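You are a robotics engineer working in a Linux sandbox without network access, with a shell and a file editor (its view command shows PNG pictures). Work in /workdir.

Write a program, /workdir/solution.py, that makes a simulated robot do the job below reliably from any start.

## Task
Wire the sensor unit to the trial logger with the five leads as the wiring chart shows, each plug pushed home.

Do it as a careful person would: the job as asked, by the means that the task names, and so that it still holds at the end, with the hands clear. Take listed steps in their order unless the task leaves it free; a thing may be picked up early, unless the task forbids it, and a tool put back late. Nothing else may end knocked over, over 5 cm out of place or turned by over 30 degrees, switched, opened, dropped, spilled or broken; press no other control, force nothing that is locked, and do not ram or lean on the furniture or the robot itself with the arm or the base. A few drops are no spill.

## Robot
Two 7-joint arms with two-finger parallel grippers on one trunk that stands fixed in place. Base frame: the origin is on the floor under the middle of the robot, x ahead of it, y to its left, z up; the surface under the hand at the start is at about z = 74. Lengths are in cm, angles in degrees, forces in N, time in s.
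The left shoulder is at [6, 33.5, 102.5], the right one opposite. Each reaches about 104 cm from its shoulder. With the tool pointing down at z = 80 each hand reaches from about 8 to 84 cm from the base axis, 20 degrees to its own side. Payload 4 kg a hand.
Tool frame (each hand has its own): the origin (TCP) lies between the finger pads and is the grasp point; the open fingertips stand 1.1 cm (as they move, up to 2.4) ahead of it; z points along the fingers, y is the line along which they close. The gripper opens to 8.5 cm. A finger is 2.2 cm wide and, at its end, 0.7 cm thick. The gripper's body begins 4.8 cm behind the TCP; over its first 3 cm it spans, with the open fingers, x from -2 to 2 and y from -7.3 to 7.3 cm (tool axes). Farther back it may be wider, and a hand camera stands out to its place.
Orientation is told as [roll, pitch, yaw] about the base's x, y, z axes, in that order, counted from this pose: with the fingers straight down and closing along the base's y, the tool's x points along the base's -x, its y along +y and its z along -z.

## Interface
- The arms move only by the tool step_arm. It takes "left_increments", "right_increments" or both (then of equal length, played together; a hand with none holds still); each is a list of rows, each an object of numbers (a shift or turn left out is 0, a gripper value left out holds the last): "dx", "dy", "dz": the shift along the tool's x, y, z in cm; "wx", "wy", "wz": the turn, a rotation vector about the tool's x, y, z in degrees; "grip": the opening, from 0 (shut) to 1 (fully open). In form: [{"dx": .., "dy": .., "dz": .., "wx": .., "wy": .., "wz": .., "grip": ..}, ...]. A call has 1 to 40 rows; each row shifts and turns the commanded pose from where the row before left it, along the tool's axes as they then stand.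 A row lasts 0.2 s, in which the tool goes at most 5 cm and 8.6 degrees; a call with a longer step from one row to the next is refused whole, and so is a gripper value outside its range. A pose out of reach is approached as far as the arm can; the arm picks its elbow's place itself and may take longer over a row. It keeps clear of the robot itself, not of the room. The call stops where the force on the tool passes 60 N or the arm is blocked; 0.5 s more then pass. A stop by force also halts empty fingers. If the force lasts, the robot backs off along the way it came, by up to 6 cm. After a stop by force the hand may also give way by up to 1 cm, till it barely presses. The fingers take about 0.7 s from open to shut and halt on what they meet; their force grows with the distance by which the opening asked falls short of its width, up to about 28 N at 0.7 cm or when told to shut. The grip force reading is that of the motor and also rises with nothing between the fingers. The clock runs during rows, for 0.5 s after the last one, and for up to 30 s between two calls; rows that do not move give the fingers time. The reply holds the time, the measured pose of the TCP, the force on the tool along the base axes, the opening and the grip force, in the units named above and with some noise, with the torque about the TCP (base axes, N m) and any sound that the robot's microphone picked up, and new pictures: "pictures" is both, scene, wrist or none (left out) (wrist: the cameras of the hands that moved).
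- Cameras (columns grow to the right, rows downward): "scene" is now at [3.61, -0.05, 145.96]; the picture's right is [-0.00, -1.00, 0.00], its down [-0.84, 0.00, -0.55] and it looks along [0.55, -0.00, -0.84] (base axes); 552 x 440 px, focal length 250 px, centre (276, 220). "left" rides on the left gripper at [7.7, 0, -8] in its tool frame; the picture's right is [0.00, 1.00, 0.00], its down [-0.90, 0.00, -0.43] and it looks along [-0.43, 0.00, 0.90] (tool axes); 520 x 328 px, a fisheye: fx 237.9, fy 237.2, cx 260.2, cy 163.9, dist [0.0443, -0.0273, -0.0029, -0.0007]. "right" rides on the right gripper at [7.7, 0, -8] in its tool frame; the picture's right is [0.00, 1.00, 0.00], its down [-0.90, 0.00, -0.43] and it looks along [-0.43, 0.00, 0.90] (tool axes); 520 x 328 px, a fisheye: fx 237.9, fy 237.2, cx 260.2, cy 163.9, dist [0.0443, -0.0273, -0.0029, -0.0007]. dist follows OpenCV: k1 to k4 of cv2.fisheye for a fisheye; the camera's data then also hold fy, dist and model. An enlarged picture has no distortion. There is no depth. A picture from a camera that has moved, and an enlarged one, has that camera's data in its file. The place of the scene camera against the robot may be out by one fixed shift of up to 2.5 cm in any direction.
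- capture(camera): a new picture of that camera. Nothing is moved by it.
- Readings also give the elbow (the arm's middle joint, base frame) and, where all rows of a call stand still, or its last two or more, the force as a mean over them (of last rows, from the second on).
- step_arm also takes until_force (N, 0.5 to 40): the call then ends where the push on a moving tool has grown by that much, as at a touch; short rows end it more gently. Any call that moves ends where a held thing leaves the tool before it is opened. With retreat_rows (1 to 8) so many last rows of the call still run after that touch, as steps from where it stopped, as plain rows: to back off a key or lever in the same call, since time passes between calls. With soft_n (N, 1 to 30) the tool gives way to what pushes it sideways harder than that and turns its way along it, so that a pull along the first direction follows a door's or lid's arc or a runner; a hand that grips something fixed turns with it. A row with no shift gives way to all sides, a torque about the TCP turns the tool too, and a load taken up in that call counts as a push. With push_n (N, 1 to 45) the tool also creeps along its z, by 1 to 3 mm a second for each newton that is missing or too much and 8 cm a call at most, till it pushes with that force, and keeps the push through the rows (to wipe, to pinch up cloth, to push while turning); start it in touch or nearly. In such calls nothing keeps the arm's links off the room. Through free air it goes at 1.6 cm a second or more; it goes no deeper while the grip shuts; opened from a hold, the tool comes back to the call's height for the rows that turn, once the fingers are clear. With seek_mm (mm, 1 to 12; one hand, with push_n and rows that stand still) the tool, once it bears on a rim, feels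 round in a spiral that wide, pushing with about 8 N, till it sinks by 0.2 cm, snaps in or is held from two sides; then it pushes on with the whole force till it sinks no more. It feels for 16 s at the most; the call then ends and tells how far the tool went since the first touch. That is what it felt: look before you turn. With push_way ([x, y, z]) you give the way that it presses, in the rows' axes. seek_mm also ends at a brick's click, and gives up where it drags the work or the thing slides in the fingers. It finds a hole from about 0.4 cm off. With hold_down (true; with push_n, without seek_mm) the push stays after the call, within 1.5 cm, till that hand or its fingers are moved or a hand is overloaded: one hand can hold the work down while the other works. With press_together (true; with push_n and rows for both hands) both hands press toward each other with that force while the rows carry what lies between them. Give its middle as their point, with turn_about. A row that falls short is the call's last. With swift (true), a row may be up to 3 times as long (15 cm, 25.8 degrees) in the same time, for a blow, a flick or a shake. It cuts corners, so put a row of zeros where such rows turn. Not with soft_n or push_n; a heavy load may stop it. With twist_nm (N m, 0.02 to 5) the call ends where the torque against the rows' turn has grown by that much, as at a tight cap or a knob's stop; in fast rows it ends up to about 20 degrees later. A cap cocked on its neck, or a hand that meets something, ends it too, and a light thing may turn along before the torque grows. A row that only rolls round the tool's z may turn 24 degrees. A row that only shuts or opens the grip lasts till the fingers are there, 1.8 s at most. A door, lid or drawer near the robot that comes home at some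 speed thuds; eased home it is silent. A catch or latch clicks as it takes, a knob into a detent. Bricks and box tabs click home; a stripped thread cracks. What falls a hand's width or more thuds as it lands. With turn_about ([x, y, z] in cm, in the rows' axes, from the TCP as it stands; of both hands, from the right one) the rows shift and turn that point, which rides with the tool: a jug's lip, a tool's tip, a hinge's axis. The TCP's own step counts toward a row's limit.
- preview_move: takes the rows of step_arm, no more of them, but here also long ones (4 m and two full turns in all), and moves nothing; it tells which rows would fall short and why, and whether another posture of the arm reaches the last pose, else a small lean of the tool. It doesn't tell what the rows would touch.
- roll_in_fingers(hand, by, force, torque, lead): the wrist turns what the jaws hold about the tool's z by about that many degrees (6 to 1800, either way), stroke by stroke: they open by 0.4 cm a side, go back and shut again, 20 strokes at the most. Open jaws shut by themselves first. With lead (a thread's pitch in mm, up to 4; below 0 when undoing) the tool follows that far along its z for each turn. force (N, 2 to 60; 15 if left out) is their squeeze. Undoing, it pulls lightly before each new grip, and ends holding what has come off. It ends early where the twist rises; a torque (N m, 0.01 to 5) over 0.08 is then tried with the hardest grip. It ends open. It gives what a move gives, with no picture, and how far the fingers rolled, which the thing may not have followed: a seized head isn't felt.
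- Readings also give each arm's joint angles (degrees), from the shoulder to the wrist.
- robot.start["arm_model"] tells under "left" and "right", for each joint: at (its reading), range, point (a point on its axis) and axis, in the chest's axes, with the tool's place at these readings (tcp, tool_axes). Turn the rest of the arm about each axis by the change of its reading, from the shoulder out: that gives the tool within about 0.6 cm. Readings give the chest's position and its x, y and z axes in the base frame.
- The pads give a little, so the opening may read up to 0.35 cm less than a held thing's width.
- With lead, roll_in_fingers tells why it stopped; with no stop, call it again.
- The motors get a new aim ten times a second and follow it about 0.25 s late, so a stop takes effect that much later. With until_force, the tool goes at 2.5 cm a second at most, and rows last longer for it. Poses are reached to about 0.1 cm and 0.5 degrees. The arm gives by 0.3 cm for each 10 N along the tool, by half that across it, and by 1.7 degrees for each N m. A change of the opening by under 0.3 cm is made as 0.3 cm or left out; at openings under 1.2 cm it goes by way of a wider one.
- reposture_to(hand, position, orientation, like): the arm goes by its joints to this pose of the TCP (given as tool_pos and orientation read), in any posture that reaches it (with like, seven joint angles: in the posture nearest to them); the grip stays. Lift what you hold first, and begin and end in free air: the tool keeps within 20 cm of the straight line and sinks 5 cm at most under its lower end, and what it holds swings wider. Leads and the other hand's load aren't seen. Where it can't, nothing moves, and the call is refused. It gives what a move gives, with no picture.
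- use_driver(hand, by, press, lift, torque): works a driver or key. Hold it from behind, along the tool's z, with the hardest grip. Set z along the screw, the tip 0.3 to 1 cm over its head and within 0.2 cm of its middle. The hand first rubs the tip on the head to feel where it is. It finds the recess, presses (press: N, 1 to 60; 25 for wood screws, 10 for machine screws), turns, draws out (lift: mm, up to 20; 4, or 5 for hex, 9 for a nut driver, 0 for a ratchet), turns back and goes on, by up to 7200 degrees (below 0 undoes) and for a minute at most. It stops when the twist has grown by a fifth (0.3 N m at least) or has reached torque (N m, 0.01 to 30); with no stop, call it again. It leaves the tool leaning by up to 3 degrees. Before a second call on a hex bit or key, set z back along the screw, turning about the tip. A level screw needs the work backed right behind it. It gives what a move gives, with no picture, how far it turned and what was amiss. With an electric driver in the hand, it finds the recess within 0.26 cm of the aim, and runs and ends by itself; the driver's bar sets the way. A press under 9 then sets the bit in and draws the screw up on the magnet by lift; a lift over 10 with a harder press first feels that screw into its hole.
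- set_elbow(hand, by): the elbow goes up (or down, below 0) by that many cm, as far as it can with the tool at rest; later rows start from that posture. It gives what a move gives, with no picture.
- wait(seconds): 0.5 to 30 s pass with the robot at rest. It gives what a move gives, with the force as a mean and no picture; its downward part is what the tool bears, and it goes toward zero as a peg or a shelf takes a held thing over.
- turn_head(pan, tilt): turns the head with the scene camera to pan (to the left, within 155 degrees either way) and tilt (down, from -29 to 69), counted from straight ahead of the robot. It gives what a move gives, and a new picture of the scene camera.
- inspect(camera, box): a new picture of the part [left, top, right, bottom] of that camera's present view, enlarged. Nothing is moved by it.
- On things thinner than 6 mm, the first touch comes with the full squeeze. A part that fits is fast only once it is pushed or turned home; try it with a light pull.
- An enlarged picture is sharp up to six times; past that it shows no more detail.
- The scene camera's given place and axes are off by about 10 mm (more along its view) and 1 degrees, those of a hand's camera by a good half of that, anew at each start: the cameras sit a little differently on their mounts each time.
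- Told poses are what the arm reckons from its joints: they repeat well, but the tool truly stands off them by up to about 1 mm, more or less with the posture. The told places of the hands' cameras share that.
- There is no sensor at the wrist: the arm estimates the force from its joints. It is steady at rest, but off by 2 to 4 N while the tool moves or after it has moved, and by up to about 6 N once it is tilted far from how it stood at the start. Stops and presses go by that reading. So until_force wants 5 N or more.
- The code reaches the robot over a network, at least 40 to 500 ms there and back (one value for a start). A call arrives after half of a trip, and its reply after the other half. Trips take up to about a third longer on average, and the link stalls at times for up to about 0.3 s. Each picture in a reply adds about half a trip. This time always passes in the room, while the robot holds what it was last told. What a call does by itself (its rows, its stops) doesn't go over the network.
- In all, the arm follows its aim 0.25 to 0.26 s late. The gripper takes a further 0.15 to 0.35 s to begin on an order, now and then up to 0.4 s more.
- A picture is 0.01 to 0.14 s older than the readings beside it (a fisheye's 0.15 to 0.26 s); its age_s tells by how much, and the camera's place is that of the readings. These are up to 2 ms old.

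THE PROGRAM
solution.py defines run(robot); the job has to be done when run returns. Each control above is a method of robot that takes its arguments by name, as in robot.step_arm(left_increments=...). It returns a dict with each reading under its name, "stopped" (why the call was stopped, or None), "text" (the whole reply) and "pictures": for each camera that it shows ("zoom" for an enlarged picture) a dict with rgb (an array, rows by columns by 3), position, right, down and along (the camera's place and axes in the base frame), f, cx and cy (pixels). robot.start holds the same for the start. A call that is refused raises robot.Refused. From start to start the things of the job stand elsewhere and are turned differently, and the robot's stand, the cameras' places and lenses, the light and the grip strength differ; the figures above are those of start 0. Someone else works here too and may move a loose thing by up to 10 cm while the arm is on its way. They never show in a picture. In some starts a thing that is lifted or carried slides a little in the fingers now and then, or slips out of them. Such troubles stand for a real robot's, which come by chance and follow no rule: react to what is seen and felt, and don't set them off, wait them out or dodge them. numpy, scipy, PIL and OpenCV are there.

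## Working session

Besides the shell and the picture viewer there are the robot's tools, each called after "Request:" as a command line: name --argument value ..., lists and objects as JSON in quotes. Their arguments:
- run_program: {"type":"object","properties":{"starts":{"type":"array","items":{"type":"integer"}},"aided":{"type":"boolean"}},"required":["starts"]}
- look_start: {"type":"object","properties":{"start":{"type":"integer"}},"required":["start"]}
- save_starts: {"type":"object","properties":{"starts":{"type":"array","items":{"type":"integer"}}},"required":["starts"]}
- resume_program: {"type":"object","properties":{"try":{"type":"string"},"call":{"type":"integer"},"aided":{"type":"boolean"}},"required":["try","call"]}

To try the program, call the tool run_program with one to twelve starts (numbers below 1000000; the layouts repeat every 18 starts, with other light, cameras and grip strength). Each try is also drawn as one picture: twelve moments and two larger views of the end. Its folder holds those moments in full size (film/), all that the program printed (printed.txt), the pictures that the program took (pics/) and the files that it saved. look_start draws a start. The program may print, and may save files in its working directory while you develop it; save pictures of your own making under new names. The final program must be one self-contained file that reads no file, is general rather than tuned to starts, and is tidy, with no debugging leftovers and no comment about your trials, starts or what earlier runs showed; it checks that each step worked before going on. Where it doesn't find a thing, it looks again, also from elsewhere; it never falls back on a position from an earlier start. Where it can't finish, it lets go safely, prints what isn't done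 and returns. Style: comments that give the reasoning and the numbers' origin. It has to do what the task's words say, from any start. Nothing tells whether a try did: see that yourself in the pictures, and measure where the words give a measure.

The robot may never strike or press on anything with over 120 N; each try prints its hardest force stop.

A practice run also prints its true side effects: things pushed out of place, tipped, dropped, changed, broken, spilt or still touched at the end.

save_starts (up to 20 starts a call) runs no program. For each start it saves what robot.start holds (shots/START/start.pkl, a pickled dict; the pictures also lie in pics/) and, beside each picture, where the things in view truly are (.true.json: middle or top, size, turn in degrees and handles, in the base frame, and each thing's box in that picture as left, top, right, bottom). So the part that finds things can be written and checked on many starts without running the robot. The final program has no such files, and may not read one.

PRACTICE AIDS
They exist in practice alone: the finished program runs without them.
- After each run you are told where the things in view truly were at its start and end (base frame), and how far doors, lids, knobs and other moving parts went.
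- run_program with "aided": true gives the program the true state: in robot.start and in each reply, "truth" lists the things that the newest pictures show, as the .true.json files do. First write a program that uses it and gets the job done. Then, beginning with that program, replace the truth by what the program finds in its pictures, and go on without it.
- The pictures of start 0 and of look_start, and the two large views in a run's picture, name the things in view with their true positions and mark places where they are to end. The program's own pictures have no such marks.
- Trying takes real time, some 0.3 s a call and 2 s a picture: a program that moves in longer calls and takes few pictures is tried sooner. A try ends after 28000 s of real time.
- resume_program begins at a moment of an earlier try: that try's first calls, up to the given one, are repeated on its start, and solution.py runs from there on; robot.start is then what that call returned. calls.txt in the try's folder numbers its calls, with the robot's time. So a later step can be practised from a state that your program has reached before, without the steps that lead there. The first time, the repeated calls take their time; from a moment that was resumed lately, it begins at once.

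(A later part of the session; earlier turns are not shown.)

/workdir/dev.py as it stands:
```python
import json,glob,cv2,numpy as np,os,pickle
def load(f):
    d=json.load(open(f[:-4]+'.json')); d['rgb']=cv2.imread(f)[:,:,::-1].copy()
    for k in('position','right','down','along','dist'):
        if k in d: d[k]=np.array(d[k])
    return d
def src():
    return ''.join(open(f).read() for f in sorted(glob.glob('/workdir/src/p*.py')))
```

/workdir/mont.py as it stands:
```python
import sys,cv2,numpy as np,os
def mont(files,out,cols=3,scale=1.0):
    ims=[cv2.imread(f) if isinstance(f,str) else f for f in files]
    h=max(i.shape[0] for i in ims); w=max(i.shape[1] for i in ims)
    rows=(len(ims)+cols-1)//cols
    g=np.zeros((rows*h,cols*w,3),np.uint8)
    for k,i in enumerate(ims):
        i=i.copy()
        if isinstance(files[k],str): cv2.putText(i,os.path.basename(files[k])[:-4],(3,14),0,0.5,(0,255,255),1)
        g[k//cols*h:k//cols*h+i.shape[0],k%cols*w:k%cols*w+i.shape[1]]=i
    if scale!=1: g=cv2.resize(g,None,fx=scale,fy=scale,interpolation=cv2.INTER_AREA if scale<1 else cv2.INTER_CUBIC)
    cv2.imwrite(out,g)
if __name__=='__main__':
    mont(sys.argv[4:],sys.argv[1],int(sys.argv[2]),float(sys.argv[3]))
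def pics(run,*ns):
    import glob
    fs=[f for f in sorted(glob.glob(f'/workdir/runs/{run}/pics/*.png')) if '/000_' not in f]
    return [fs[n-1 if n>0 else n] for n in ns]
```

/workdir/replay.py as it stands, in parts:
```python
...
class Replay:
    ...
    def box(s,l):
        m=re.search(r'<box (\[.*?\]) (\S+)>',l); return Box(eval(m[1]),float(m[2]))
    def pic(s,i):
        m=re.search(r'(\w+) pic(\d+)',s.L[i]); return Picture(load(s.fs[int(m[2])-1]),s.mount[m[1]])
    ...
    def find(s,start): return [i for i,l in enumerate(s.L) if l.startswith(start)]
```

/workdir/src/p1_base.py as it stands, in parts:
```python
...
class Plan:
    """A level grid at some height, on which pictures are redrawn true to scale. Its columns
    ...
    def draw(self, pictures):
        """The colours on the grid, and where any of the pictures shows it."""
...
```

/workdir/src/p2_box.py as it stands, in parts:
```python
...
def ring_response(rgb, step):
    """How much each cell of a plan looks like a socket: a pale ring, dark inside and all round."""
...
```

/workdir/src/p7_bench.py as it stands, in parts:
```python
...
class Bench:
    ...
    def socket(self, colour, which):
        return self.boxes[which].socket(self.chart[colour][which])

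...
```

Request:
run_program --starts '[6,8,15,14,13,9,4,10,11,16,17,1]' --aided true

```text
start 6: the program ran to its end; ended at 2582 s after 1208 calls; force stops 0; side effects: lg sensor was pushed out of place; picture: runs/019_start6/film.png
truly, at the start (base frame, cm): red lead middle [44.9, -5.0, 74.3]; red plug middle [45.5, 19.7, 74.7], turned 0.0 degrees; red plug middle [43.1, -29.7, 74.7], turned 178.0 degrees; blue lead middle [56.0, -2.2, 74.3]; blue plug middle [55.2, 22.7, 74.7], turned -179.0 degrees; blue plug middle [56.9, -27.0, 74.7], turned 2.0 degrees; yellow lead middle [36.8, 6.1, 74.3]; yellow plug middle [37.2, 30.9, 74.7], turned 179.0 degrees; yellow plug middle [36.5, -18.8, 74.7], turned 0.0 degrees; green lead middle [61.6, 15.5, 74.3]; green plug middle [65.0, 40.2, 74.7], turned 169.0 degrees; green plug middle [58.1, -9.1, 74.7], turned -6.0 degrees; white lead middle [45.3, 6.3, 74.3]; white plug middle [41.3, 30.8, 74.7], turned -173.0 degrees; white plug middle [48.3, -18.4, 74.7], turned 1.0 degrees; trial logger middle [67.2, -6.8, 76.4], turned -89.0 degrees
truly, at the end (base frame, cm): red lead middle [60.1, -3.1, 78.5]; red plug middle [52.4, -11.4, 75.0], turned 162.0 degrees; red plug middle [70.0, -2.9, 79.4], turned 176.0 degrees; blue lead middle [58.5, -7.2, 77.4]; blue plug middle [42.9, -18.3, 74.7], turned 77.0 degrees; blue plug middle [70.7, 1.0, 79.4], turned 174.0 degrees; yellow lead middle [57.9, -1.7, 78.7]; yellow plug middle [53.3, 3.1, 79.5], turned 101.0 degrees; yellow plug middle [44.8, -16.1, 74.7], turned -168.0 degrees; green lead middle [55.2, -6.1, 76.9]; green plug middle [67.8, -14.7, 79.4], turned 52.0 degrees; green plug middle [60.0, -1.7, 76.5], turned -50.0 degrees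; white lead middle [55.6, -7.4, 77.2]; white plug middle [60.6, 6.2, 79.5], turned -83.0 degrees; white plug middle [42.5, -26.0, 74.7], turned -20.0 degrees
Setback: the yellow plug is not in its socket.
Setback: the red plug is not in its socket.
Setback: the white plug is not in its socket.
Setback: the blue plug is not in its socket.
Setback: the green plug is not in the fingers.
Setback: the right arm was stopped on its way.
Setback: the green plug is not in the fingers.
Setback: the green plug is not in the fingers.
Setback: the left arm was stopped on its way.
Setback: the green plug is not in its socket.
Setback: the blue plug is not in the fingers.
Not done: the red lead is not in the sensor unit.
Not done: the red lead is not in the trial logger.
Not done: the blue lead is not in the sensor unit.
Not done: the blue lead is not in the trial logger.
Not done: the yellow lead is not in the sensor unit.
Not done: the yellow lead is not in the trial logger.
Not done: the green lead is not in the sensor unit.
Not done: the green lead is not in the trial logger.
Not done: the white lead is not in the sensor unit.
Not done: the white lead is not in the trial logger.

start 8: the program ran to its end; ended at 2122 s after 920 calls; force stops 0; side effects: none; picture: runs/019_start8/film.png
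truly, at the start (base frame, cm): red lead middle [46.1, -6.6, 74.3]; red plug middle [42.3, 18.0, 74.7], turned 1.0 degrees; red plug middle [49.2, -31.4, 74.7], turned -173.0 degrees; blue lead middle [58.1, -1.5, 74.2]; blue plug middle [54.6, 23.2, 74.7], turned -172.0 degrees; blue plug middle [61.8, -26.1, 75.0], turned 53.0 degrees; yellow lead middle [31.9, 2.7, 74.3]; yellow plug middle [31.2, 27.6, 74.7], turned -179.0 degrees; yellow plug middle [32.7, -22.2, 74.7], turned 2.0 degrees; green lead middle [50.3, 14.2, 74.3]; green plug middle [48.3, 39.0, 74.7], turned -176.0 degrees; green plug middle [52.4, -10.6, 74.7], turned 5.0 degrees; white lead middle [43.5, 13.9, 74.3]; white plug middle [43.5, 38.8, 74.7], turned 180.0 degrees; white plug middle [43.5, -10.9, 74.7], turned 0.0 degrees; trial logger middle [62.7, -9.5, 76.5], turned -92.0 degrees
truly, at the end (base frame, cm): red lead middle [52.2, 11.8, 78.0]; red plug middle [36.0, 28.0, 74.7], turned 40.0 degrees; red plug middle [61.1, -4.3, 79.5], turned 169.0 degrees; blue lead middle [56.1, -3.8, 74.3]; blue plug middle [54.8, 20.6, 74.7], turned 127.0 degrees; blue plug middle [47.2, -25.2, 74.8], turned -171.0 degrees; yellow lead middle [54.7, 14.9, 78.8]; yellow plug middle [62.7, 16.4, 79.4], turned -7.0 degrees; yellow plug middle [37.8, 28.2, 74.7], turned 54.0 degrees; green lead middle [50.1, 19.7, 76.8]; green plug middle [62.8, 12.4, 79.4], turned 8.0 degrees; green plug middle [36.6, 39.3, 74.7], turned -149.0 degrees; white lead middle [50.3, 17.5, 77.2]; white plug middle [33.6, 33.8, 74.7], turned 67.0 degrees
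Setback: the right hand does not reach the box.
Setback: the right hand does not reach the box.
Setback: the right hand does not reach the box.
Setback: the right hand does not reach the box.
Setback: the right hand does not reach the box.
Setback: the yellow plug is not in its socket.
Setback: the white plug is not in its socket.
Setback: the red plug is not in its socket.
Setback: the green plug is not in its socket.
Setback: the fingers came down on something.
Setback: the fingers came down on something.
Setback: the fingers came down on something.
Setback: the fingers came down on something.
Not done: the red lead is not in the sensor unit.
Not done: the red lead is not in the trial logger.
Not done: the blue lead is not in the sensor unit.
Not done: the blue lead is not in the trial logger.
Not done: the yellow lead is not in the sensor unit.
Not done: the yellow lead is not in the trial logger.
Not done: the green lead is not in the sensor unit.
Not done: the green lead is not in the trial logger.
Not done: the white lead is not in the sensor unit.
Not done: the white lead is not in the trial logger.

start 15: the program ran to its end; ended at 2530 s after 1105 calls; force stops 0; side effects: none; picture: runs/019_start15/film.png
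truly, at the start (base frame, cm): red lead middle [43.4, -16.3, 74.3]; red plug middle [42.8, 8.5, 74.7], turned -179.0 degrees; red plug middle [44.0, -41.2, 74.7], turned 2.0 degrees; blue lead middle [59.0, -14.7, 74.3]; blue plug middle [53.8, 9.7, 74.7], turned 13.0 degrees; blue plug middle [63.9, -39.1, 74.7], turned -170.0 degrees; yellow lead middle [29.9, -5.7, 74.3]; yellow plug middle [30.3, 19.2, 74.7], turned 179.0 degrees; yellow plug middle [29.5, -30.6, 74.7], turned 1.0 degrees; green lead middle [39.5, -14.8, 74.3]; green plug middle [40.7, 10.1, 74.7], turned 174.0 degrees; green plug middle [39.4, -39.7, 74.7], turned 0.0 degrees; white lead middle [37.0, 0.4, 74.3]; white plug middle [37.3, 25.2, 74.7], turned 177.0 degrees; white plug middle [30.3, -23.1, 74.8], turned 20.0 degrees; sensor unit middle [62.8, 6.9, 76.4], turned -89.0 degrees
truly, at the end (base frame, cm): red lead middle [51.0, -0.2, 77.0]; red plug middle [62.6, 14.9, 79.4], turned -141.0 degrees; red plug middle [33.4, -15.4, 74.7], turned 148.0 degrees; blue lead middle [55.9, -16.7, 74.3]; blue plug middle [54.6, 7.5, 74.7], turned -167.0 degrees; blue plug middle [48.4, -39.6, 74.8], turned 175.0 degrees; yellow lead middle [51.4, -9.0, 77.9]; yellow plug middle [62.8, 6.9, 79.4], turned -11.0 degrees; yellow plug middle [37.4, -27.9, 74.7], turned 127.0 degrees; green lead middle [51.8, -11.9, 77.8]; green plug middle [40.4, 2.1, 74.7], turned 48.0 degrees; green plug middle [52.1, -29.4, 79.5], turned 138.0 degrees; white lead middle [49.6, -13.9, 77.0]; white plug middle [63.0, -1.1, 79.4], turned -5.0 degrees; white plug middle [36.8, -33.9, 74.7], turned -40.0 degrees; trial logger middle [55.4, -22.1, 76.5], turned -114.0 degrees
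Setback: the white plug is not in its socket.
Setback: the yellow plug is not in its socket.
Setback: the green plug is not in its socket.
Setback: the red plug is not in its socket.
Setback: the yellow plug is not in the fingers.
Setback: the red plug is not in the fingers.
Setback: the fingers came down on something.
Setback: the fingers came down on something.
Setback: the fingers came down on something.
Not done: the red lead is not in the sensor unit.
Not done: the red lead is not in the trial logger.
Not done: the blue lead is not in the sensor unit.
Not done: the blue lead is not in the trial logger.
Not done: the yellow lead is not in the sensor unit.
Not done: the yellow lead is not in the trial logger.
Not done: the green lead is not in the sensor unit.
Not done: the green lead is not in the trial logger.
Not done: the white lead is not in the sensor unit.
Not done: the white lead is not in the trial logger.

start 14: the program ran to its end; ended at 2059 s after 974 calls; force stops 0; side effects: none; picture: runs/019_start14/film.png
truly, at the start (base frame, cm): red lead middle [46.2, 4.7, 74.3]; red plug middle [46.0, 29.6, 74.7], turned -180.0 degrees; red plug middle [46.4, -20.2, 74.7], turned 1.0 degrees; blue lead middle [57.3, 4.9, 74.3]; blue plug middle [57.9, 29.8, 74.7], turned 178.0 degrees; blue plug middle [56.9, -20.0, 74.7], turned -1.0 degrees; yellow lead middle [40.9, -9.4, 74.3]; yellow plug middle [39.1, 15.5, 74.7], turned -176.0 degrees; yellow plug middle [43.1, -34.2, 74.7], turned 6.0 degrees; green lead middle [54.5, -4.2, 74.3]; green plug middle [53.4, 20.7, 74.7], turned -178.0 degrees; green plug middle [55.7, -29.0, 74.7], turned 3.0 degrees; white lead middle [42.7, 1.1, 74.3]; white plug middle [42.6, 26.0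, 74.7], turned 179.0 degrees; white plug middle [43.5, -23.7, 74.7], turned 4.0 degrees; trial logger middle [66.3, -13.1, 76.4], turned -99.0 degrees
truly, at the end (base frame, cm): red lead middle [67.3, 4.1, 83.6]; red plug middle [67.5, 20.1, 79.4], turned 15.0 degrees; red plug middle [66.9, -9.1, 79.4], turned 108.0 degrees; blue lead middle [60.4, -0.6, 77.6]; blue plug middle [68.2, 16.1, 79.4], turned 7.0 degrees; blue plug middle [43.2, -8.6, 74.7], turned 72.0 degrees; yellow lead middle [60.7, -5.0, 79.9]; yellow plug middle [43.3, -6.4, 74.7], turned 87.0 degrees; yellow plug middle [65.6, -17.0, 79.4], turned -180.0 degrees; green lead middle [58.2, -2.6, 77.8]; green plug middle [44.7, 16.4, 74.7], turned 71.0 degrees; green plug middle [64.9, -20.9, 79.4], turned -178.0 degrees; white lead middle [57.2, 6.8, 77.7]; white plug middle [70.3, 4.3, 79.4], turned 9.0 degrees; white plug middle [42.9, 24.2, 74.7], turned -154.0 degrees
Setback: the yellow plug is not in its socket.
Setback: the white plug is not in its socket.
Setback: the green plug did not find its socket.
Setback: the green plug is not in its socket.
Setback: the blue plug is not in its socket.
Setback: the white plug is no longer there.
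Setback: the white plug is no longer there.
Setback: the fingers came down on something.
Setback: the fingers came down on something.
Not done: the blue lead is not in the sensor unit.
Not done: the blue lead is not in the trial logger.
Not done: the yellow lead is not in the sensor unit.
Not done: the yellow lead is not in the trial logger.
Not done: the green lead is not in the sensor unit.
Not done: the green lead is not in the trial logger.
Not done: the white lead is not in the sensor unit.
Not done: the white lead is not in the trial logger.

start 13: the program ran to its end; ended at 2495 s after 1235 calls; force stops 0; side effects: lg sensor was pushed out of place; picture: runs/019_start13/film.png
truly, at the start (base frame, cm): red lead middle [47.1, 0.1, 74.3]; red plug middle [45.1, 24.9, 74.7], turned -176.0 degrees; red plug middle [49.1, -24.7, 74.7], turned 5.0 degrees; blue lead middle [56.2, 9.2, 74.3]; blue plug middle [55.7, 34.2, 74.7], turned 1.0 degrees; blue plug middle [55.8, -15.7, 74.7], turned 178.0 degrees; yellow lead middle [35.0, 16.5, 74.3]; yellow plug middle [34.6, 41.4, 74.7], turned -180.0 degrees; yellow plug middle [35.5, -8.3, 74.7], turned 1.0 degrees; green lead middle [54.6, 0.2, 74.3]; green plug middle [49.9, 24.6, 74.7], turned -169.0 degrees; green plug middle [59.5, -24.2, 74.7], turned 12.0 degrees; white lead middle [40.4, 16.7, 74.3]; white plug middle [40.5, 41.5, 74.7], turned 179.0 degrees; white plug middle [40.3, -8.2, 74.7], turned 0.0 degrees; sensor unit middle [65.8, 22.6, 76.4], turned -84.0 degrees
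truly, at the end (base frame, cm): red lead middle [55.9, 2.2, 78.4]; red plug middle [40.3, -9.2, 74.7], turned 8.0 degrees; red plug middle [65.0, 1.5, 79.4], turned -177.0 degrees; blue lead middle [56.9, 10.0, 77.2]; blue plug middle [46.9, 23.2, 74.7], turned -77.0 degrees; blue plug middle [65.0, 5.4, 79.4], turned -161.0 degrees; yellow lead middle [57.2, 3.6, 80.9]; yellow plug middle [54.4, 12.9, 79.6], turned -39.0 degrees; yellow plug middle [41.5, -1.3, 74.7], turned -66.0 degrees; green lead middle [54.2, 5.4, 76.9]; green plug middle [39.6, 24.1, 74.7], turned 22.0 degrees; green plug middle [65.0, -10.5, 79.4], turned -148.0 degrees; white lead middle [58.9, 3.2, 85.9]; white plug middle [50.1, 6.1, 79.9], turned -30.0 degrees; white plug middle [65.0, -2.5, 79.4], turned 152.0 degrees
Setback: the yellow plug is not in its socket.
Setback: the white plug is not in its socket.
Setback: the box is not where it was.
Setback: the box is not where it was.
Setback: the box is not where it was.
Setback: the box is not where it was.
Setback: the box is not where it was.
Setback: the green plug is not in its socket.
Setback: the blue plug did not find its socket.
Setback: the box is not where it was.
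Setback: the box is not where it was.
Setback: the box is not where it was.
Setback: the box is not where it was.
Setback: the fingers came down on something.
Setback: the fingers came down on something.
Setback: the fingers came down on something.
Setback: the right arm did not get where it was sent.
Not done: the red lead is not in the sensor unit.
Not done: the blue lead is not in the sensor unit.
Not done: the yellow lead is not in the sensor unit.
Not done: the yellow lead is not in the trial logger.
Not done: the green lead is not in the sensor unit.
Not done: the green lead is not in the trial logger.
Not done: the white lead is not in the sensor unit.
Not done: the white lead is not in the trial logger.

start 9: the program ran to its end; ended at 1916 s after 977 calls; force stops 0; side effects: none; picture: runs/019_start9/film.png
truly, at the start (base frame, cm): red lead middle [45.7, -0.6, 74.3]; red plug middle [38.9, 22.9, 74.7], turned 22.0 degrees; red plug middle [46.2, -25.3, 74.7], turned 176.0 degrees; blue lead middle [50.6, 10.9, 74.3]; blue plug middle [51.9, 35.8, 74.7], turned 177.0 degrees; blue plug middle [49.4, -14.0, 74.7], turned -2.0 degrees; yellow lead middle [32.4, 19.6, 74.4]; yellow plug middle [40.2, 42.8, 74.7], turned -16.0 degrees; yellow plug middle [31.2, -3.9, 74.7], turned -166.0 degrees; green lead middle [44.0, 11.5, 74.4]; green plug middle [44.9, 36.1, 74.7], turned 2.0 degrees; green plug middle [43.3, -13.2, 74.7], turned 179.0 degrees; white lead middle [35.0, 14.5, 74.3]; white plug middle [34.7, 39.3, 74.7], turned -10.0 degrees; white plug middle [35.7, -10.4, 74.7], turned 180.0 degrees; sensor unit middle [60.6, 21.3, 76.4], turned -91.0 degrees
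truly, at the end (base frame, cm): red lead middle [43.0, 10.4, 79.1]; red plug middle [45.5, 23.4, 79.4], turned 107.0 degrees; red plug middle [33.7, 4.2, 74.7], turned 77.0 degrees; blue lead middle [48.0, 15.7, 79.8]; blue plug middle [39.1, 36.0, 74.8], turned -51.0 degrees; blue plug middle [60.2, -0.6, 79.4], turned -175.0 degrees; yellow lead middle [46.1, 1.5, 77.3]; yellow plug middle [36.0, -16.3, 74.7], turned -49.0 degrees; yellow plug middle [54.3, 0.2, 76.3], turned -27.0 degrees; green lead middle [49.4, 3.8, 80.2]; green plug middle [39.8, 6.0, 74.8], turned 50.0 degrees; green plug middle [58.9, -8.5, 79.4], turned 33.0 degrees; white lead middle [58.4, 6.9, 81.8]; white plug middle [52.7, 9.1, 79.4], turned 43.0 degrees; white plug middle [59.6, -4.6, 79.4], turned 148.0 degrees
Setback: the yellow plug is not in its socket.
Setback: the white plug is not in its socket.
Setback: the left arm did not get where it was sent.
Setback: the red plug is not in its socket.
Setback: the right arm did not get where it was sent.
Setback: the fingers came down on something.
Setback: the fingers came down on something.
Setback: the fingers came down on something.
Setback: the fingers came down on something.
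Setback: the fingers came down on something.
Setback: the blue plug is not in its socket.
Setback: the left arm did not get where it was sent.
Setback: the green plug is no longer there.
Setback: the left arm did not get where it was sent.
Setback: the left arm did not get where it was sent.
Setback: the left arm did not get where it was sent.
Setback: the green plug is no longer there.
Setback: the left hand does not reach the box.
Setback: the left hand does not reach the box.
Setback: the left hand does not reach the box.
Setback: the left hand does not reach the box.
Setback: the red plug is no longer there.
Setback: the fingers came down on something.
Setback: the fingers came down on something.
Not done: the red lead is not in the sensor unit.
Not done: the red lead is not in the trial logger.
Not done: the blue lead is not in the sensor unit.
Not done: the blue lead is not in the trial logger.
Not done: the yellow lead is not in the sensor unit.
Not done: the yellow lead is not in the trial logger.
Not done: the green lead is not in the trial logger.
Not done: the white lead is not in the sensor unit.
Not done: the white lead is not in the trial logger.

start 4: the program ran to its end; ended at 2124 s after 1017 calls; force stops 0; side effects: none; picture: runs/019_start4/film.png
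truly, at the start (base frame, cm): red lead middle [47.8, -1.4, 74.4]; red plug middle [52.8, 22.9, 74.7], turned 168.0 degrees; red plug middle [44.3, -25.9, 74.7], turned -8.0 degrees; blue lead middle [59.3, 12.9, 74.3]; blue plug middle [59.3, 37.8, 74.7], turned 179.0 degrees; blue plug middle [59.3, -12.0, 74.7], turned 0.0 degrees; yellow lead middle [40.7, 7.3, 74.3]; yellow plug middle [41.5, 32.1, 74.7], turned 178.0 degrees; yellow plug middle [39.9, -17.6, 74.7], turned -1.0 degrees; green lead middle [53.3, 9.3, 74.3]; green plug middle [55.6, 33.8, 74.7], turned -6.0 degrees; green plug middle [49.8, -15.2, 74.7], turned 175.0 degrees; white lead middle [50.1, 1.6, 74.4]; white plug middle [45.7, 26.1, 74.7], turned -173.0 degrees; white plug middle [56.1, -22.5, 74.7], turned 20.0 degrees; sensor unit middle [69.9, 22.3, 76.4], turned -85.0 degrees
truly, at the end (base frame, cm): red lead middle [70.6, 13.8, 83.0]; red plug middle [69.1, 30.3, 79.4], turned 33.0 degrees; red plug middle [74.7, -0.3, 79.4], turned -106.0 degrees; blue lead middle [60.8, 9.1, 77.6]; blue plug middle [52.7, -13.3, 74.7], turned -178.0 degrees; blue plug middle [69.4, 26.3, 79.4], turned 175.0 degrees; yellow lead middle [66.8, -11.1, 78.1]; yellow plug middle [48.1, -24.9, 74.7], turned -46.0 degrees; yellow plug middle [81.9, -3.6, 79.4], turned -106.0 degrees; green lead middle [68.9, -4.3, 78.1]; green plug middle [55.8, 9.8, 74.8], turned 37.0 degrees; green plug middle [85.5, -5.3, 79.7], turned -112.0 degrees; white lead middle [63.0, -12.4, 77.5]; white plug middle [44.2, -26.5, 74.7], turned -25.0 degrees; white plug middle [78.3, -2.0, 79.4], turned -93.0 degrees
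Setback: the yellow plug is not in its socket.
Setback: the white plug is not in its socket.
Setback: the green plug is not in its socket.
Setback: the blue plug is no longer there.
Setback: the blue plug is no longer there.
Setback: the blue plug is no longer there.
Setback: the blue plug did not find its socket.
Setback: the blue plug did not find its socket.
Setback: the blue plug is not in its socket.
Setback: the fingers came down on something.
Setback: the fingers came down on something.
Setback: the fingers came down on something.
Not done: the blue lead is not in the sensor unit.
Not done: the blue lead is not in the trial logger.
Not done: the yellow lead is not in the sensor unit.
Not done: the yellow lead is not in the trial logger.
Not done: the green lead is not in the sensor unit.
Not done: the green lead is not in the trial logger.
Not done: the white lead is not in the sensor unit.
Not done: the white lead is not in the trial logger.

start 10: the program ran to its end; ended at 1580 s after 865 calls; force stops 0; side effects: none; picture: runs/019_start10/film.png
truly, at the start (base frame, cm): red lead middle [53.6, -12.0, 74.4]; red plug middle [46.9, 11.8, 74.7], turned 12.0 degrees; red plug middle [57.1, -36.6, 74.7], turned -175.0 degrees; blue lead middle [51.1, -10.1, 74.3]; blue plug middle [57.2, 13.6, 74.7], turned 169.0 degrees; blue plug middle [47.8, -33.9, 74.7], turned 8.0 degrees; yellow lead middle [36.0, -10.8, 74.3]; yellow plug middle [34.5, 14.1, 74.7], turned -177.0 degrees; yellow plug middle [37.6, -35.6, 74.7], turned 4.0 degrees; green lead middle [50.0, 2.2, 74.5]; green plug middle [54.3, 26.3, 74.7], turned -5.0 degrees; green plug middle [51.4, -21.4, 74.7], turned -148.0 degrees; white lead middle [44.2, 5.8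, 74.3]; white plug middle [44.1, 30.7, 74.7], turned 180.0 degrees; white plug middle [44.3, -19.1, 74.7], turned 1.0 degrees; trial logger middle [68.2, -13.0, 76.4], turned -94.0 degrees
truly, at the end (base frame, cm): red lead middle [60.1, -12.5, 74.3]; red plug middle [50.0, 7.9, 74.7], turned -141.0 degrees; red plug middle [62.3, -36.9, 74.7], turned 1.0 degrees; blue lead middle [55.5, 5.3, 79.5]; blue plug middle [67.8, 13.3, 79.4], turned -102.0 degrees; blue plug middle [52.6, -1.8, 80.2], turned -154.0 degrees; yellow lead middle [50.2, 3.4, 78.2]; yellow plug middle [43.9, 10.4, 74.7], turned -75.0 degrees; yellow plug middle [60.8, -10.6, 79.8], turned -125.0 degrees; green lead middle [63.3, -2.6, 78.2]; green plug middle [63.4, 6.6, 79.4], turned -22.0 degrees; green plug middle [52.8, -19.0, 74.7], turned -19.0 degrees; white lead middle [58.4, -5.2, 78.8]; white plug middle [61.3, 3.2, 79.6], turned -31.0 degrees; white plug middle [58.0, -7.7, 79.8], turned -134.0 degrees
Setback: the yellow plug is not in its socket.
Setback: the green plug is not in its socket.
Setback: the blue plug is not in its socket.
Setback: the right hand does not reach the box.
Setback: the right hand does not reach the box.
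Setback: the right hand does not reach the box.
Setback: the right hand does not reach the box.
Setback: the right hand does not reach the box.
Setback: the yellow plug is no longer there.
Setback: the white plug is not in its socket.
Not done: the red lead is not in the sensor unit.
Not done: the red lead is not in the trial logger.
Not done: the blue lead is not in the sensor unit.
Not done: the blue lead is not in the trial logger.
Not done: the yellow lead is not in the sensor unit.
Not done: the yellow lead is not in the trial logger.
Not done: the green lead is not in the sensor unit.
Not done: the green lead is not in the trial logger.
Not done: the white lead is not in the sensor unit.
Not done: the white lead is not in the trial logger.

start 11: the program ran to its end; ended at 1385 s after 791 calls; force stops 0; side effects: lg sensor was pushed out of place; picture: runs/019_start11/film.png
truly, at the start (base frame, cm): red lead middle [42.1, -5.2, 74.3]; red plug middle [36.1, 18.6, 74.7], turned -167.0 degrees; red plug middle [41.4, -29.6, 74.7], turned -14.0 degrees; blue lead middle [47.0, 9.8, 74.3]; blue plug middle [46.5, 34.7, 74.7], turned -179.0 degrees; blue plug middle [47.6, -15.1, 74.7], turned 2.0 degrees; yellow lead middle [30.8, 8.3, 74.3]; yellow plug middle [35.6, 32.2, 74.7], turned 177.0 degrees; yellow plug middle [25.3, -15.5, 74.7], turned -4.0 degrees; green lead middle [41.1, 3.5, 74.4]; green plug middle [39.8, 26.7, 74.7], turned 26.0 degrees; green plug middle [38.1, -20.6, 74.7], turned -176.0 degrees; white lead middle [29.7, 6.7, 74.4]; white plug middle [30.6, 31.0, 74.7], turned 158.0 degrees; white plug middle [29.4, -17.9, 74.7], turned -13.0 degrees; trial logger middle [56.5, -6.8, 76.4], turned -85.0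 degrees
truly, at the end (base frame, cm): red lead middle [38.3, -11.9, 79.4]; red plug middle [39.8, 6.2, 79.4], turned 166.0 degrees; red plug middle [35.0, -27.1, 74.7], turned -116.0 degrees; blue lead middle [40.3, -3.4, 80.7]; blue plug middle [31.5, 11.2, 74.8], turned 4.0 degrees; blue plug middle [55.5, 0.6, 79.4], turned -180.0 degrees; yellow lead middle [35.6, 10.4, 77.5]; yellow plug middle [38.4, -1.6, 79.4], turned 11.0 degrees; yellow plug middle [37.0, 33.7, 74.7], turned -9.0 degrees; green lead middle [36.5, -20.0, 78.3]; green plug middle [37.6, -5.6, 79.4], turned -7.0 degrees; green plug middle [51.8, -32.6, 74.7], turned -108.0 degrees; white lead middle [25.1, -17.2, 72.4]; white plug middle [36.9, -9.5, 79.4], turned -28.0 degrees
Setback: the white plug is not in its socket.
Setback: the yellow plug is not in its socket.
Setback: the green plug is not in its socket.
Setback: the red plug is not in its socket.
Setback: the blue plug is not in its socket.
Not done: the red lead is not in the sensor unit.
Not done: the red lead is not in the trial logger.
Not done: the blue lead is not in the sensor unit.
Not done: the blue lead is not in the trial logger.
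Not done: the yellow lead is not in the sensor unit.
Not done: the yellow lead is not in the trial logger.
Not done: the green lead is not in the sensor unit.
Not done: the green lead is not in the trial logger.
Not done: the white lead is not in the sensor unit.
Not done: the white lead is not in the trial logger.

start 16: the program ran to its end; ended at 1079 s after 639 calls; force stops 0; side effects: none; picture: runs/019_start16/film.png
truly, at the start (base frame, cm): red lead middle [46.7, -4.5, 74.3]; red plug middle [44.2, 20.3, 74.7], turned -175.0 degrees; red plug middle [49.3, -29.2, 74.7], turned 6.0 degrees; blue lead middle [55.6, 5.4, 74.3]; blue plug middle [56.7, 30.3, 74.7], turned 177.0 degrees; blue plug middle [54.6, -19.5, 74.7], turned -2.0 degrees; yellow lead middle [34.2, 7.3, 74.3]; yellow plug middle [34.4, 32.2, 74.7], turned 179.0 degrees; yellow plug middle [34.0, -17.6, 74.7], turned 0.0 degrees; green lead middle [50.4, 6.5, 74.3]; green plug middle [50.8, 31.4, 74.7], turned 179.0 degrees; green plug middle [50.1, -18.4, 74.7], turned 0.0 degrees; white lead middle [38.7, -0.1, 74.3]; white plug middle [39.7, 24.8, 74.7], turned 177.0 degrees; white plug middle [37.8, -25.0, 74.7], turned -2.0 degrees; trial logger middle [65.6, -8.6, 76.4], turned -77.0 degrees
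truly, at the end (base frame, cm): red lead middle [64.5, 23.1, 80.8]; red plug middle [49.5, 5.2, 74.7], turned -45.0 degrees; red plug middle [78.6, 33.9, 81.0], turned 91.0 degrees; blue lead middle [56.6, 7.7, 77.4]; blue plug middle [65.0, 25.3, 79.4], turned 10.0 degrees; blue plug middle [45.4, -13.9, 74.7], turned 153.0 degrees; yellow lead middle [68.8, 31.5, 81.2]; yellow plug middle [65.6, 17.3, 79.4], turned -3.0 degrees; yellow plug middle [83.4, 39.8, 74.7], turned 84.0 degrees; green lead middle [70.4, 21.0, 80.5]; green plug middle [74.4, 1.1, 74.7], turned -134.0 degrees; green plug middle [66.8, 35.5, 81.1], turned 86.0 degrees; white lead middle [66.3, 29.8, 83.9]; white plug middle [61.2, 11.3, 79.5], turned 149.0 degrees; white plug middle [74.7, 34.5, 80.9], turned 91.0 degrees
Setback: the yellow plug is not in its socket.
Setback: the white plug is not in its socket.
Setback: the red plug is not in its socket.
Setback: the green plug is not in its socket.
Setback: the left arm was stopped on its way.
Setback: the blue plug is not in its socket.
Not done: the red lead is not in the sensor unit.
Not done: the red lead is not in the trial logger.
Not done: the blue lead is not in the sensor unit.
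Not done: the blue lead is not in the trial logger.
Not done: the yellow lead is not in the sensor unit.
Not done: the yellow lead is not in the trial logger.
Not done: the green lead is not in the sensor unit.
Not done: the green lead is not in the trial logger.
Not done: the white lead is not in the sensor unit.
Not done: the white lead is not in the trial logger.

start 17: the program ran to its end; ended at 1620 s after 893 calls; force stops 0; side effects: lg logger was pushed out of place; picture: runs/019_start17/film.png
truly, at the start (base frame, cm): red lead middle [46.3, -2.2, 74.3]; red plug middle [47.0, 22.7, 74.7], turned 178.0 degrees; red plug middle [45.6, -27.0, 74.7], turned -1.0 degrees; blue lead middle [55.3, -5.4, 74.3]; blue plug middle [54.3, 19.5, 74.7], turned -178.0 degrees; blue plug middle [56.4, -30.3, 74.7], turned 3.0 degrees; yellow lead middle [35.2, -6.3, 74.3]; yellow plug middle [35.2, 18.6, 74.7], turned 180.0 degrees; yellow plug middle [35.3, -31.2, 74.7], turned 1.0 degrees; green lead middle [48.7, -11.6, 74.3]; green plug middle [48.2, 13.3, 74.7], turned -179.0 degrees; green plug middle [49.3, -36.5, 74.7], turned 2.0 degrees; white lead middle [40.2, -8.1, 74.3]; white plug middle [40.8, 16.8, 74.7], turned 178.0 degrees; white plug middle [39.6, -33.0, 74.7], turned -1.0 degrees; trial logger middle [65.0, -17.5, 76.4], turned -90.0 degrees
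truly, at the end (base frame, cm): red lead middle [54.3, -1.6, 78.1]; red plug middle [62.6, 15.3, 79.4], turned -3.0 degrees; red plug middle [38.9, -20.0, 74.7], turned 138.0 degrees; blue lead middle [61.0, 0.7, 84.0]; blue plug middle [62.6, 11.3, 79.4], turned -104.0 degrees; blue plug middle [59.8, -6.4, 83.9], turned -163.0 degrees; yellow lead middle [46.5, -1.5, 78.2]; yellow plug middle [62.7, 7.3, 79.4], turned -10.0 degrees; yellow plug middle [28.9, -6.8, 66.5], turned -168.0 degrees; green lead middle [66.7, -11.7, 80.5]; green plug middle [77.7, -15.2, 74.7], turned -132.0 degrees; white lead middle [44.8, -3.7, 78.4]; white plug middle [62.8, -0.7, 79.4], turned -6.0 degrees; white plug middle [28.7, -5.6, 63.7], turned 87.0 degrees
Setback: the yellow plug is not in its socket.
Setback: the white plug is not in its socket.
Setback: the red plug is not in its socket.
Setback: the green plug is not in its socket.
Setback: the blue plug is not in its socket.
Setback: the yellow plug is no longer there.
Setback: the yellow plug is no longer there.
Not done: the red lead is not in the sensor unit.
Not done: the red lead is not in the trial logger.
Not done: the blue lead is not in the sensor unit.
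Not done: the blue lead is not in the trial logger.
Not done: the yellow lead is not in the sensor unit.
Not done: the yellow lead is not in the trial logger.
Not done: the green lead is not in the sensor unit.
Not done: the green lead is not in the trial logger.
Not done: the white lead is not in the sensor unit.
Not done: the white lead is not in the trial logger.

start 1: the program ran to its end; ended at 2792 s after 1281 calls; force stops 0; side effects: none; picture: runs/019_start1/film.png
truly, at the start (base frame, cm): red lead middle [36.3, -16.6, 74.3]; red plug middle [36.3, 8.3, 74.7], turned 179.0 degrees; red plug middle [36.3, -41.5, 74.7], turned 0.0 degrees; blue lead middle [46.5, -7.6, 74.3]; blue plug middle [45.8, 16.2, 74.7], turned 17.0 degrees; blue plug middle [47.3, -31.1, 74.7], turned -157.0 degrees; yellow lead middle [26.7, -13.4, 74.3]; yellow plug middle [28.0, 11.4, 74.7], turned 177.0 degrees; yellow plug middle [25.5, -38.3, 74.7], turned -2.0 degrees; green lead middle [45.2, 1.2, 74.4]; green plug middle [42.0, 25.9, 74.7], turned -173.0 degrees; green plug middle [48.5, -23.4, 74.7], turned 8.0 degrees; white lead middle [33.3, -5.8, 74.3]; white plug middle [32.7, 18.9, 74.7], turned 3.0 degrees; white plug middle [27.4, -29.5, 74.8], turned 136.0 degrees; sensor unit middle [56.0, 8.2, 76.4], turned -97.0 degrees
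truly, at the end (base frame, cm): red lead middle [46.6, 2.0, 78.4]; red plug middle [57.8, 16.3, 79.4], turned -113.0 degrees; red plug middle [32.3, -4.4, 74.7], turned 145.0 degrees; blue lead middle [49.9, 4.1, 80.0]; blue plug middle [57.0, 12.4, 79.4], turned -41.0 degrees; blue plug middle [33.7, -12.1, 74.8], turned 134.0 degrees; yellow lead middle [55.9, -5.4, 85.7]; yellow plug middle [56.3, 8.4, 79.4], turned 31.0 degrees; yellow plug middle [44.1, -15.4, 79.4], turned 115.0 degrees; green lead middle [29.8, -10.9, 74.7]; green plug middle [20.2, -10.4, 60.2], turned 180.0 degrees; green plug middle [40.8, -17.7, 79.4], turned 80.0 degrees; white lead middle [43.2, -1.4, 78.6]; white plug middle [54.8, 0.6, 79.4], turned -1.0 degrees; white plug middle [34.9, 10.2, 74.7], turned -82.0 degrees
Setback: the white plug is not in its socket.
Setback: the yellow plug is not in its socket.
Setback: the red plug is not in its socket.
Setback: the left arm was stopped on its way.
Setback: the yellow plug is not in its socket.
Setback: the green plug is not in its socket.
Setback: the blue plug did not find its socket.
Setback: the fingers came down on something.
Setback: the fingers came down on something.
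Setback: the blue plug sits askew in the fingers.
Setback: the fingers came down on something.
Setback: the blue plug did not find its socket.
Setback: the blue plug did not find its socket.
Setback: the green plug is not in the fingers.
Setback: the fingers came down on something.
Setback: the fingers came down on something.
Setback: the fingers came down on something.
Setback: the fingers came down on something.
Not done: the red lead is not in the sensor unit.
Not done: the red lead is not in the trial logger.
Not done: the blue lead is not in the trial logger.
Not done: the yellow lead is not in the sensor unit.
Not done: the yellow lead is not in the trial logger.
Not done: the green lead is not in the sensor unit.
Not done: the green lead is not in the trial logger.
Not done: the white lead is not in the sensor unit.
Not done: the white lead is not in the trial logger.
```

```bash
cd /workdir && n=$(grep -n "not in its socket" runs/019_start16/log.txt | head -1 | cut -d: -f1); sed -n "$((n-62)),$((n+12))p" runs/019_start16/log.txt | cut -c1-230; for d in runs/019*; do echo $d $(grep -c "^>> see_home" $d/log.txt) $(grep -c "^!! see_home" $d/log.txt) $(tail -1 $d/log.txt); done
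```

```text
>> take [left [11,47,-50,115,-130,-94,-3] <yellow [-0.16, 0.0, 2.62] az0.0 el50.0> <yellow [34.34, 31.24, 74.74] az90.0 el0.0>]
   #47 repo t106.5 l [34.32,29.37,89.55] o50.2,-89.9 F[-2.5,1.3,1.4] w8.53/0.0 q[10,48,-51,115,-129,-95,-3] 
   #48 step t108.0 l [34.35,26.29,83.55] o49.8,-90.2 F[-2.1,-0.6,1.1] w5.51/0.0 q[16,57,-48,112,-126,-92,-9] 
   #50 capture left pic19
  = fit_plug [<yellow [34.33, 31.18, 74.72] az92.4 el-0.2> 0.88]
  = sight_plug <yellow [34.33, 31.18, 74.72] az92.4 el-0.0>
   #51 step t110.7 l [34.35,26.29,83.56] o49.8,-90.2 F[-2.0,-0.6,1.1] w2.84/0.1 q[16,57,-48,112,-126,-92,-9] 
   #52 step t111.5 l [34.37,29.29,81.54] o49.9,-87.8 F[-2.2,-1.1,1.2] w2.84/0.0 q[13,58,-45,115,-124,-89,-11] 
   #53 step t114.2 l [34.47,29.27,76.51] o49.9,-87.4 F[-1.9,0.5,0.9] w2.84/0.2 q[15,65,-42,114,-120,-86,-14] 
   #54 step t115.5 l [34.47,29.26,76.49] o49.9,-87.4 F[-2.0,0.5,0.9] w1.37/29.5 q[15,65,-42,114,-120,-86,-14] 
  = take [34.41,29.27,76.52,92.36,50.0]
   #55 step t116.8 l [34.44,29.3,80.55] o50.3,-87.4 F[-2.1,0.4,0.0] w1.37/29.5 q[13,60,-45,114,-123,-89,-12] 
        true [34.3, 32.3, 78.8] tilt 90
   #57 inspect left pic20
  = fit_plug [<yellow [34.33, 31.17, 78.71] az91.8 el0.4> 0.97]
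  = fit_plug [<yellow [34.33, 31.18, 78.67] az91.9 el0.9> 0.98]
  = measure_hold <yellow [-0.16, -0.02, 2.62] az1.1 el49.9>
   #58 step t119.4 l [34.39,29.37,89.57] o50.0,-87.9 F[-2.0,0.6,-0.1] w1.37/29.7 q[10,48,-51,114,-130,-96,-3] 
        true [34.3, 32.3, 87.8] tilt 90
   #59 repo t121.2 l [51.89,25.37,91.25] o24.6,-54.6 F[-3.4,1.4,0.7] w1.37/29.6 q[5,45,-49,99,-113,-88,-16] 
        true [52.4, 27.8, 88.9] tilt 72
   #60 repo t124.7 l [56.92,16.27,93.41] o-20.0,4.7 F[-1.8,0.2,0.0] w1.37/29.7 q[-6,33,-45,98,-132,-49,-65] 
        true [57.6, 16.3, 90.0] tilt 20
        true [35.8, -10.1, 74.8] tilt 82
>> enter_socket [left <yellow [-0.16, -0.02, 2.62] az1.1 el49.9> 0 -175.17]
>> sight_box [left 0]
   #62 capture left pic21
  = follow_box [<box [65.69, 17.13, 78.89] -84.9> 0.88]
  = solve_sightings [[-0.3,-0.34,0.24,-0.2,-0.25,-0.07] [<box [65.66, 17.09, 78.88] -85.1>] 0.08]
  = refine_box {0, 1, 2, 3, 4}
  = sight_box .
   #63 step t127.9 l [63.9,16.91,86.33] o-40.2,4.8 F[-2.6,1.1,0.9] w1.37/29.7 q[13,38,-18,110,-80,-30,-120] 
        true [65.6, 17.1, 83.4] tilt 1
        true [35.8, -10.1, 74.8] tilt 82
   #65 inspect left pic22
  = fit_plug [<yellow [65.69, 17.13, 84.43] az121.3 el-88.5> 1.00]
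  = fit_plug [<yellow [65.66, 17.13, 84.42] az172.3 el-84.6> 1.00]
  = measure_hold <yellow [-0.17, -0.04, 2.59] az1.6 el49.1>
  = solve_sightings [[-0.3,-0.34,0.24,-0.2,-0.25,-0.07] [<box [65.69, 17.08, 78.91] -85.0>] 0.36]
  = refine_box {0, 1, 2, 3, 4}
   #66 step t130.2 l [63.88,16.77,85.96] o-40.6,5.3 F[-2.1,0.9,1.1] w1.37/30.0 q[13,39,-18,111,-77,-30,-123] 
        true [65.6, 16.9, 83.0] tilt 1
   #67 step t132.5 l [63.9,16.9,83.82] o-41.5,4.4 F[-2.5,0.8,4.6] w1.37/29.4 q[12,42,-19,112,-69,-32,-130] 
        true [65.7, 17.1, 80.9] tilt 1
        true [35.8, -10.1, 74.8] tilt 82
  = enter_socket 1.52
>> push [left 1.48 -175.17]
   #68 step t133.8 l [63.9,16.96,81.65] o-43.2,5.0 F[-1.9,4.0,22.4] w1.37/29.4 q[11,46,-20,114,-59,-37,-140] heard: snap
        true [65.7, 17.1, 79.4] tilt 1
        true [35.8, -10.1, 74.8] tilt 82
   #69 step t134.7 l [63.92,16.97,81.69] o-41.6,4.9 F[2.6,0.9,3.0] w1.37/29.9 q[12,45,-19,113,-63,-34,-136] 
        true [65.7, 17.1, 79.4] tilt 0
        true [35.8, -10.1, 74.8] tilt 83
   #70 step t136.3 l [63.91,16.97,81.68] o-41.6,4.9 F[-2.0,0.6,3.0] w2.27/0.0 q[12,45,-19,113,-63,-34,-136] 
        true [65.7, 17.1, 79.4] tilt 0
        true [35.8, -10.1, 74.8] tilt 82
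   #71 step t137.8 l [60.4,16.56,85.32] o-41.3,4.4 F[-2.3,1.3,3.5] w2.27/0.1 q[14,38,-20,117,-71,-34,-132] 
        true [65.7, 17.1, 79.4] tilt 0
        true [35.8, -10.1, 74.8] tilt 83
  = push True
>> see_home [left yellow 0 -175.17 True]
   #73 inspect left pic23
!! see_home the yellow plug is not in its socket
>> leave_socket [left <yellow [-0.16, -0.02, 2.62] az1.1 el49.9> 0 [-175.17 7 20]]
   #74 step t141.1 l [56.92,16.29,93.45] o-19.9,4.5 F[-2.0,0.1,1.4] w2.27/0.0 q[-7,34,-46,98,-132,-50,-65] 
        true [65.7, 17.1, 79.4] tilt 0
        true [35.8, -10.1, 74.8] tilt 83
!! plug_in the yellow plug is not in its socket
>> rest [left]
   #75 repo t147.8 l [41.99,54.01,101.99] o28.0,-64.7 F[-1.7,1.6,1.6] w2.27/0.0 q[-44,27,-49,93,-136,-87,50] 
        true [65.7, 17.1, 79.4] tilt 0
        true [35.8, -10.1, 74.8] tilt 83
>> look []
   #76 inspect scene pic24
   #77 inspect scene pic25
runs/019_start1 8 5 real 4334.872620105743 cpu 539.019198052
runs/019_start10 7 4 real 2256.9465267658234 cpu 219.926308129
runs/019_start11 6 5 real 2092.96999168396 cpu 236.648044647
runs/019_start13 8 3 real 4273.789197206497 cpu 390.388668734
runs/019_start14 6 4 real 3340.276205062866 cpu 259.46413801
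runs/019_start15 5 4 real 3673.998448371887 cpu 312.42759022
runs/019_start16 6 5 real 1634.5642774105072 cpu 183.298432297
runs/019_start17 6 5 real 2592.6027913093567 cpu 218.378989768
runs/019_start4 7 4 real 3322.7510800361633 cpu 245.044474289
runs/019_start6 6 5 real 4229.732514858246 cpu 385.487840901
runs/019_start8 4 4 real 3219.534987926483 cpu 451.787246998
runs/019_start9 7 4 real 2943.2434706687927 cpu 346.724991324
```

```bash
cd /workdir && cat > t_free.py <<'E'
from replay import *
import glob
def free(picture, socket):
    plan = Plan(socket, 0, (2.2, 2.2), 0.1)
    r = ring_response(plan.draw([picture])[0], plan.step)
    n=plan.half[0]
    return r[n-3:n+4,n-3:n+4].max()
CH=dict(red=(0,1),blue=(1,0),yellow=(2,3),green=(3,4),white=(4,2))
for d in sorted(glob.glob('runs/019*')):
    R=Replay(d[5:]); out=[]
    for i in R.find('>> see_home'):
        m=re.match(r'>> see_home \[(\w+) (\w+) (\d)',R.L[i]); c,w=m[2],int(m[3])
        k=max(j for j in range(i) if 'solve_sightings' in R.L[j] or 'follow_box' in R.L[j]); box=R.box(R.L[k])
        p=R.pic(i+1)
        idx=CH[c][w]
        out.append(f"{c[0]}{w}:{free(p,box.socket(idx)):.2f}("+",".join(f"{free(p,box.socket(j)):.2f}" for j in (idx-1,idx+1) if 0<=j<5)+")")
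    print(d[5:],' '.join(out))
E
python3 t_free.py; python3 summ.py 019_start6 019_start8 019_start15 | cut -c1-900
```

```text
019_start1 w0:0.00(0.82) y1:0.00(0.00,0.00) r1:0.00(0.00,0.00) r0:0.00(0.00) y0:0.00(0.00,0.00) g0:0.00(0.00,0.00) g1:0.00(0.00) b0:0.00(0.00,0.00)
019_start10 y1:0.00(0.64,0.59) w0:0.00(0.76) w1:0.00(0.48,0.00) g0:0.17(0.84,0.00) b1:0.00(0.52) b0:0.19(0.88,0.62) w1:0.03(0.56,0.00)
019_start11 w0:0.00(0.82) y0:0.00(1.02,1.03) g0:0.05(0.00,0.00) r1:0.00(0.27,0.52) r0:0.00(0.71) b1:0.03(0.62)
019_start13 y0:0.00(0.98,0.97) w0:0.00(0.00) w1:0.00(0.00,0.00) r1:0.00(0.00,0.00) g1:0.00(0.00) b1:0.00(0.00) r1:0.05(0.00,0.00) b1:0.00(0.01)
019_start14 y1:0.00(0.52,0.59) w0:0.02(0.56) r0:0.00(0.04) r1:0.00(0.00,0.00) g1:0.03(0.00) b0:0.00(0.00,0.00)
019_start15 w0:0.17(0.00) y0:0.04(0.03,0.03) g1:0.00(0.00) r1:0.00(0.00,0.00) r0:0.00(0.00)
019_start16 y0:0.00(0.65,0.59) w1:0.00(0.53,0.51) r1:0.00(0.45,0.03) g0:0.00(0.00,0.77) g1:0.00(0.58) b1:0.03(0.46)
019_start17 y0:0.00(0.72,0.62) w0:0.00(0.75) r0:0.00(0.76) g0:0.00(0.00,0.00) b1:0.02(0.56) b0:0.00(0.00,0.00)
019_start4 y1:0.00(0.52,0.55) r1:0.00(0.00,0.00) r0:0.00(0.00) w1:0.00(0.00,0.00) g0:0.00(0.00,0.00) g1:0.00(0.00) b0:0.00(0.00,0.00)
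019_start6 y0:0.00(0.00,0.01) r1:0.00(0.00,0.00) w0:0.00(0.00) b1:0.00(0.00) g0:0.00(0.00,0.00) g1:0.73(0.89)
019_start8 y0:0.00(0.80,0.72) w0:0.00(0.69) r1:0.00(0.60,0.58) g0:0.01(0.00,0.00)
019_start9 y0:0.00(0.89,0.73) w0:0.00(0.00) w1:0.00(0.00,0.00) r1:0.09(0.00,0.00) r0:0.00(0.00) b0:0.00(0.00,0.00) g0:0.04(0.00,0.00)
019_start6 t=2577 TRY_DRAWING@72 SHIFT-green@74 yellow0L50c69@106 [see_home the yellow plug is not in its socket@162] [plug_in the yellow plug is not in its socket@166] red1R50c64@182 [see_home the red plug is not in its socket@240] [plug_in the red plug is not in its socket@244] white0L50c64@260 [see_home the white plug is not in its socket@316] [plug_in the white plug is not in its socket@320] SHIFT-blue@338 blue1R50c78@370 [see_home the blue plug is not in its socket@426] [plug_in the blue plug is not in its socket@430] SHIFT-green@448 SHIFT-green@482 [take the green plug is not in the fingers@493] green0L40c102@512 nosnap r1.58 r1.05 nosnap r1.05 nosnap r1.11 nosnap r1.17 nosnap r1.15 SHIFT-green@701 LOOK_CLOSER@745 UNPLUG@777 heard: pop@796 LAY_DOWN@802 heard: thud | stoppe@803 [lay_down the right arm was stopped on its way@804] SHIFT-green@824 SHIFT-green@858 [take the green plug i

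019_start8 t=2103 TRY_DRAWING@72 SHIFT-blue@74 TRY_DRAWING@113 CARRY_BOX@117 [carry_box the right hand does not reach the box@118] TRY_DRAWING@132 CARRY_BOX@136 [carry_box the right hand does not reach the box@137] TRY_DRAWING@151 CARRY_BOX@155 [carry_box the right hand does not reach the box@156] TRY_DRAWING@170 CARRY_BOX@174 [carry_box the right hand does not reach the box@175] TRY_DRAWING@189 CARRY_BOX@193 [carry_box the right hand does not reach the box@194] TRY_DRAWING@208 yellow0L50c75@212 [see_home the yellow plug is not in its socket@268] [plug_in the yellow plug is not in its socket@272] TRY_DRAWING@288 white0L50c60@292 [see_home the white plug is not in its socket@348] [plug_in the white plug is not in its socket@352] TRY_DRAWING@368 SHIFT-red@374 TRY_DRAWING@406 SHIFT-blue@408 TRY_DRAWING@441 SHIFT-blue@443 TRY_DRAWING@475 SHIFT-blue@477 TRY_DRAWING@509 SHIFT-blue@511 SHIFT-ye

019_start15 t=2526 TRY_DRAWING@72 SHIFT-blue@74 TRY_DRAWING@106 CARRY_BOX@110 TRY_DRAWING@163 CARRY_BOX@167 TRY_DRAWING@220 CARRY_BOX@224 TRY_DRAWING@277 CARRY_BOX@281 TRY_DRAWING@336 CARRY_BOX@340 TRY_DRAWING@395 white0L50c70@399 [see_home the white plug is not in its socket@455] [plug_in the white plug is not in its socket@459] TRY_DRAWING@475 yellow0L50c83@479 [see_home the yellow plug is not in its socket@544] [plug_in the yellow plug is not in its socket@549] TRY_DRAWING@566 green1R60c100@570 [see_home the green plug is not in its socket@626] [plug_in the green plug is not in its socket@630] TRY_DRAWING@646 SHIFT-blue@648 TRY_DRAWING@680 SHIFT-blue@682 TRY_DRAWING@714 SHIFT-blue@716 TRY_DRAWING@752 SHIFT-blue@754 red1L40c120@797 red0R50c105@877 [see_home the red plug is not in its socket@954] [plug_in the red plug is not in its socket@959] TRY_DRAWING@982 CARRY_BOX@986 LOOK_CLOSER@1
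```

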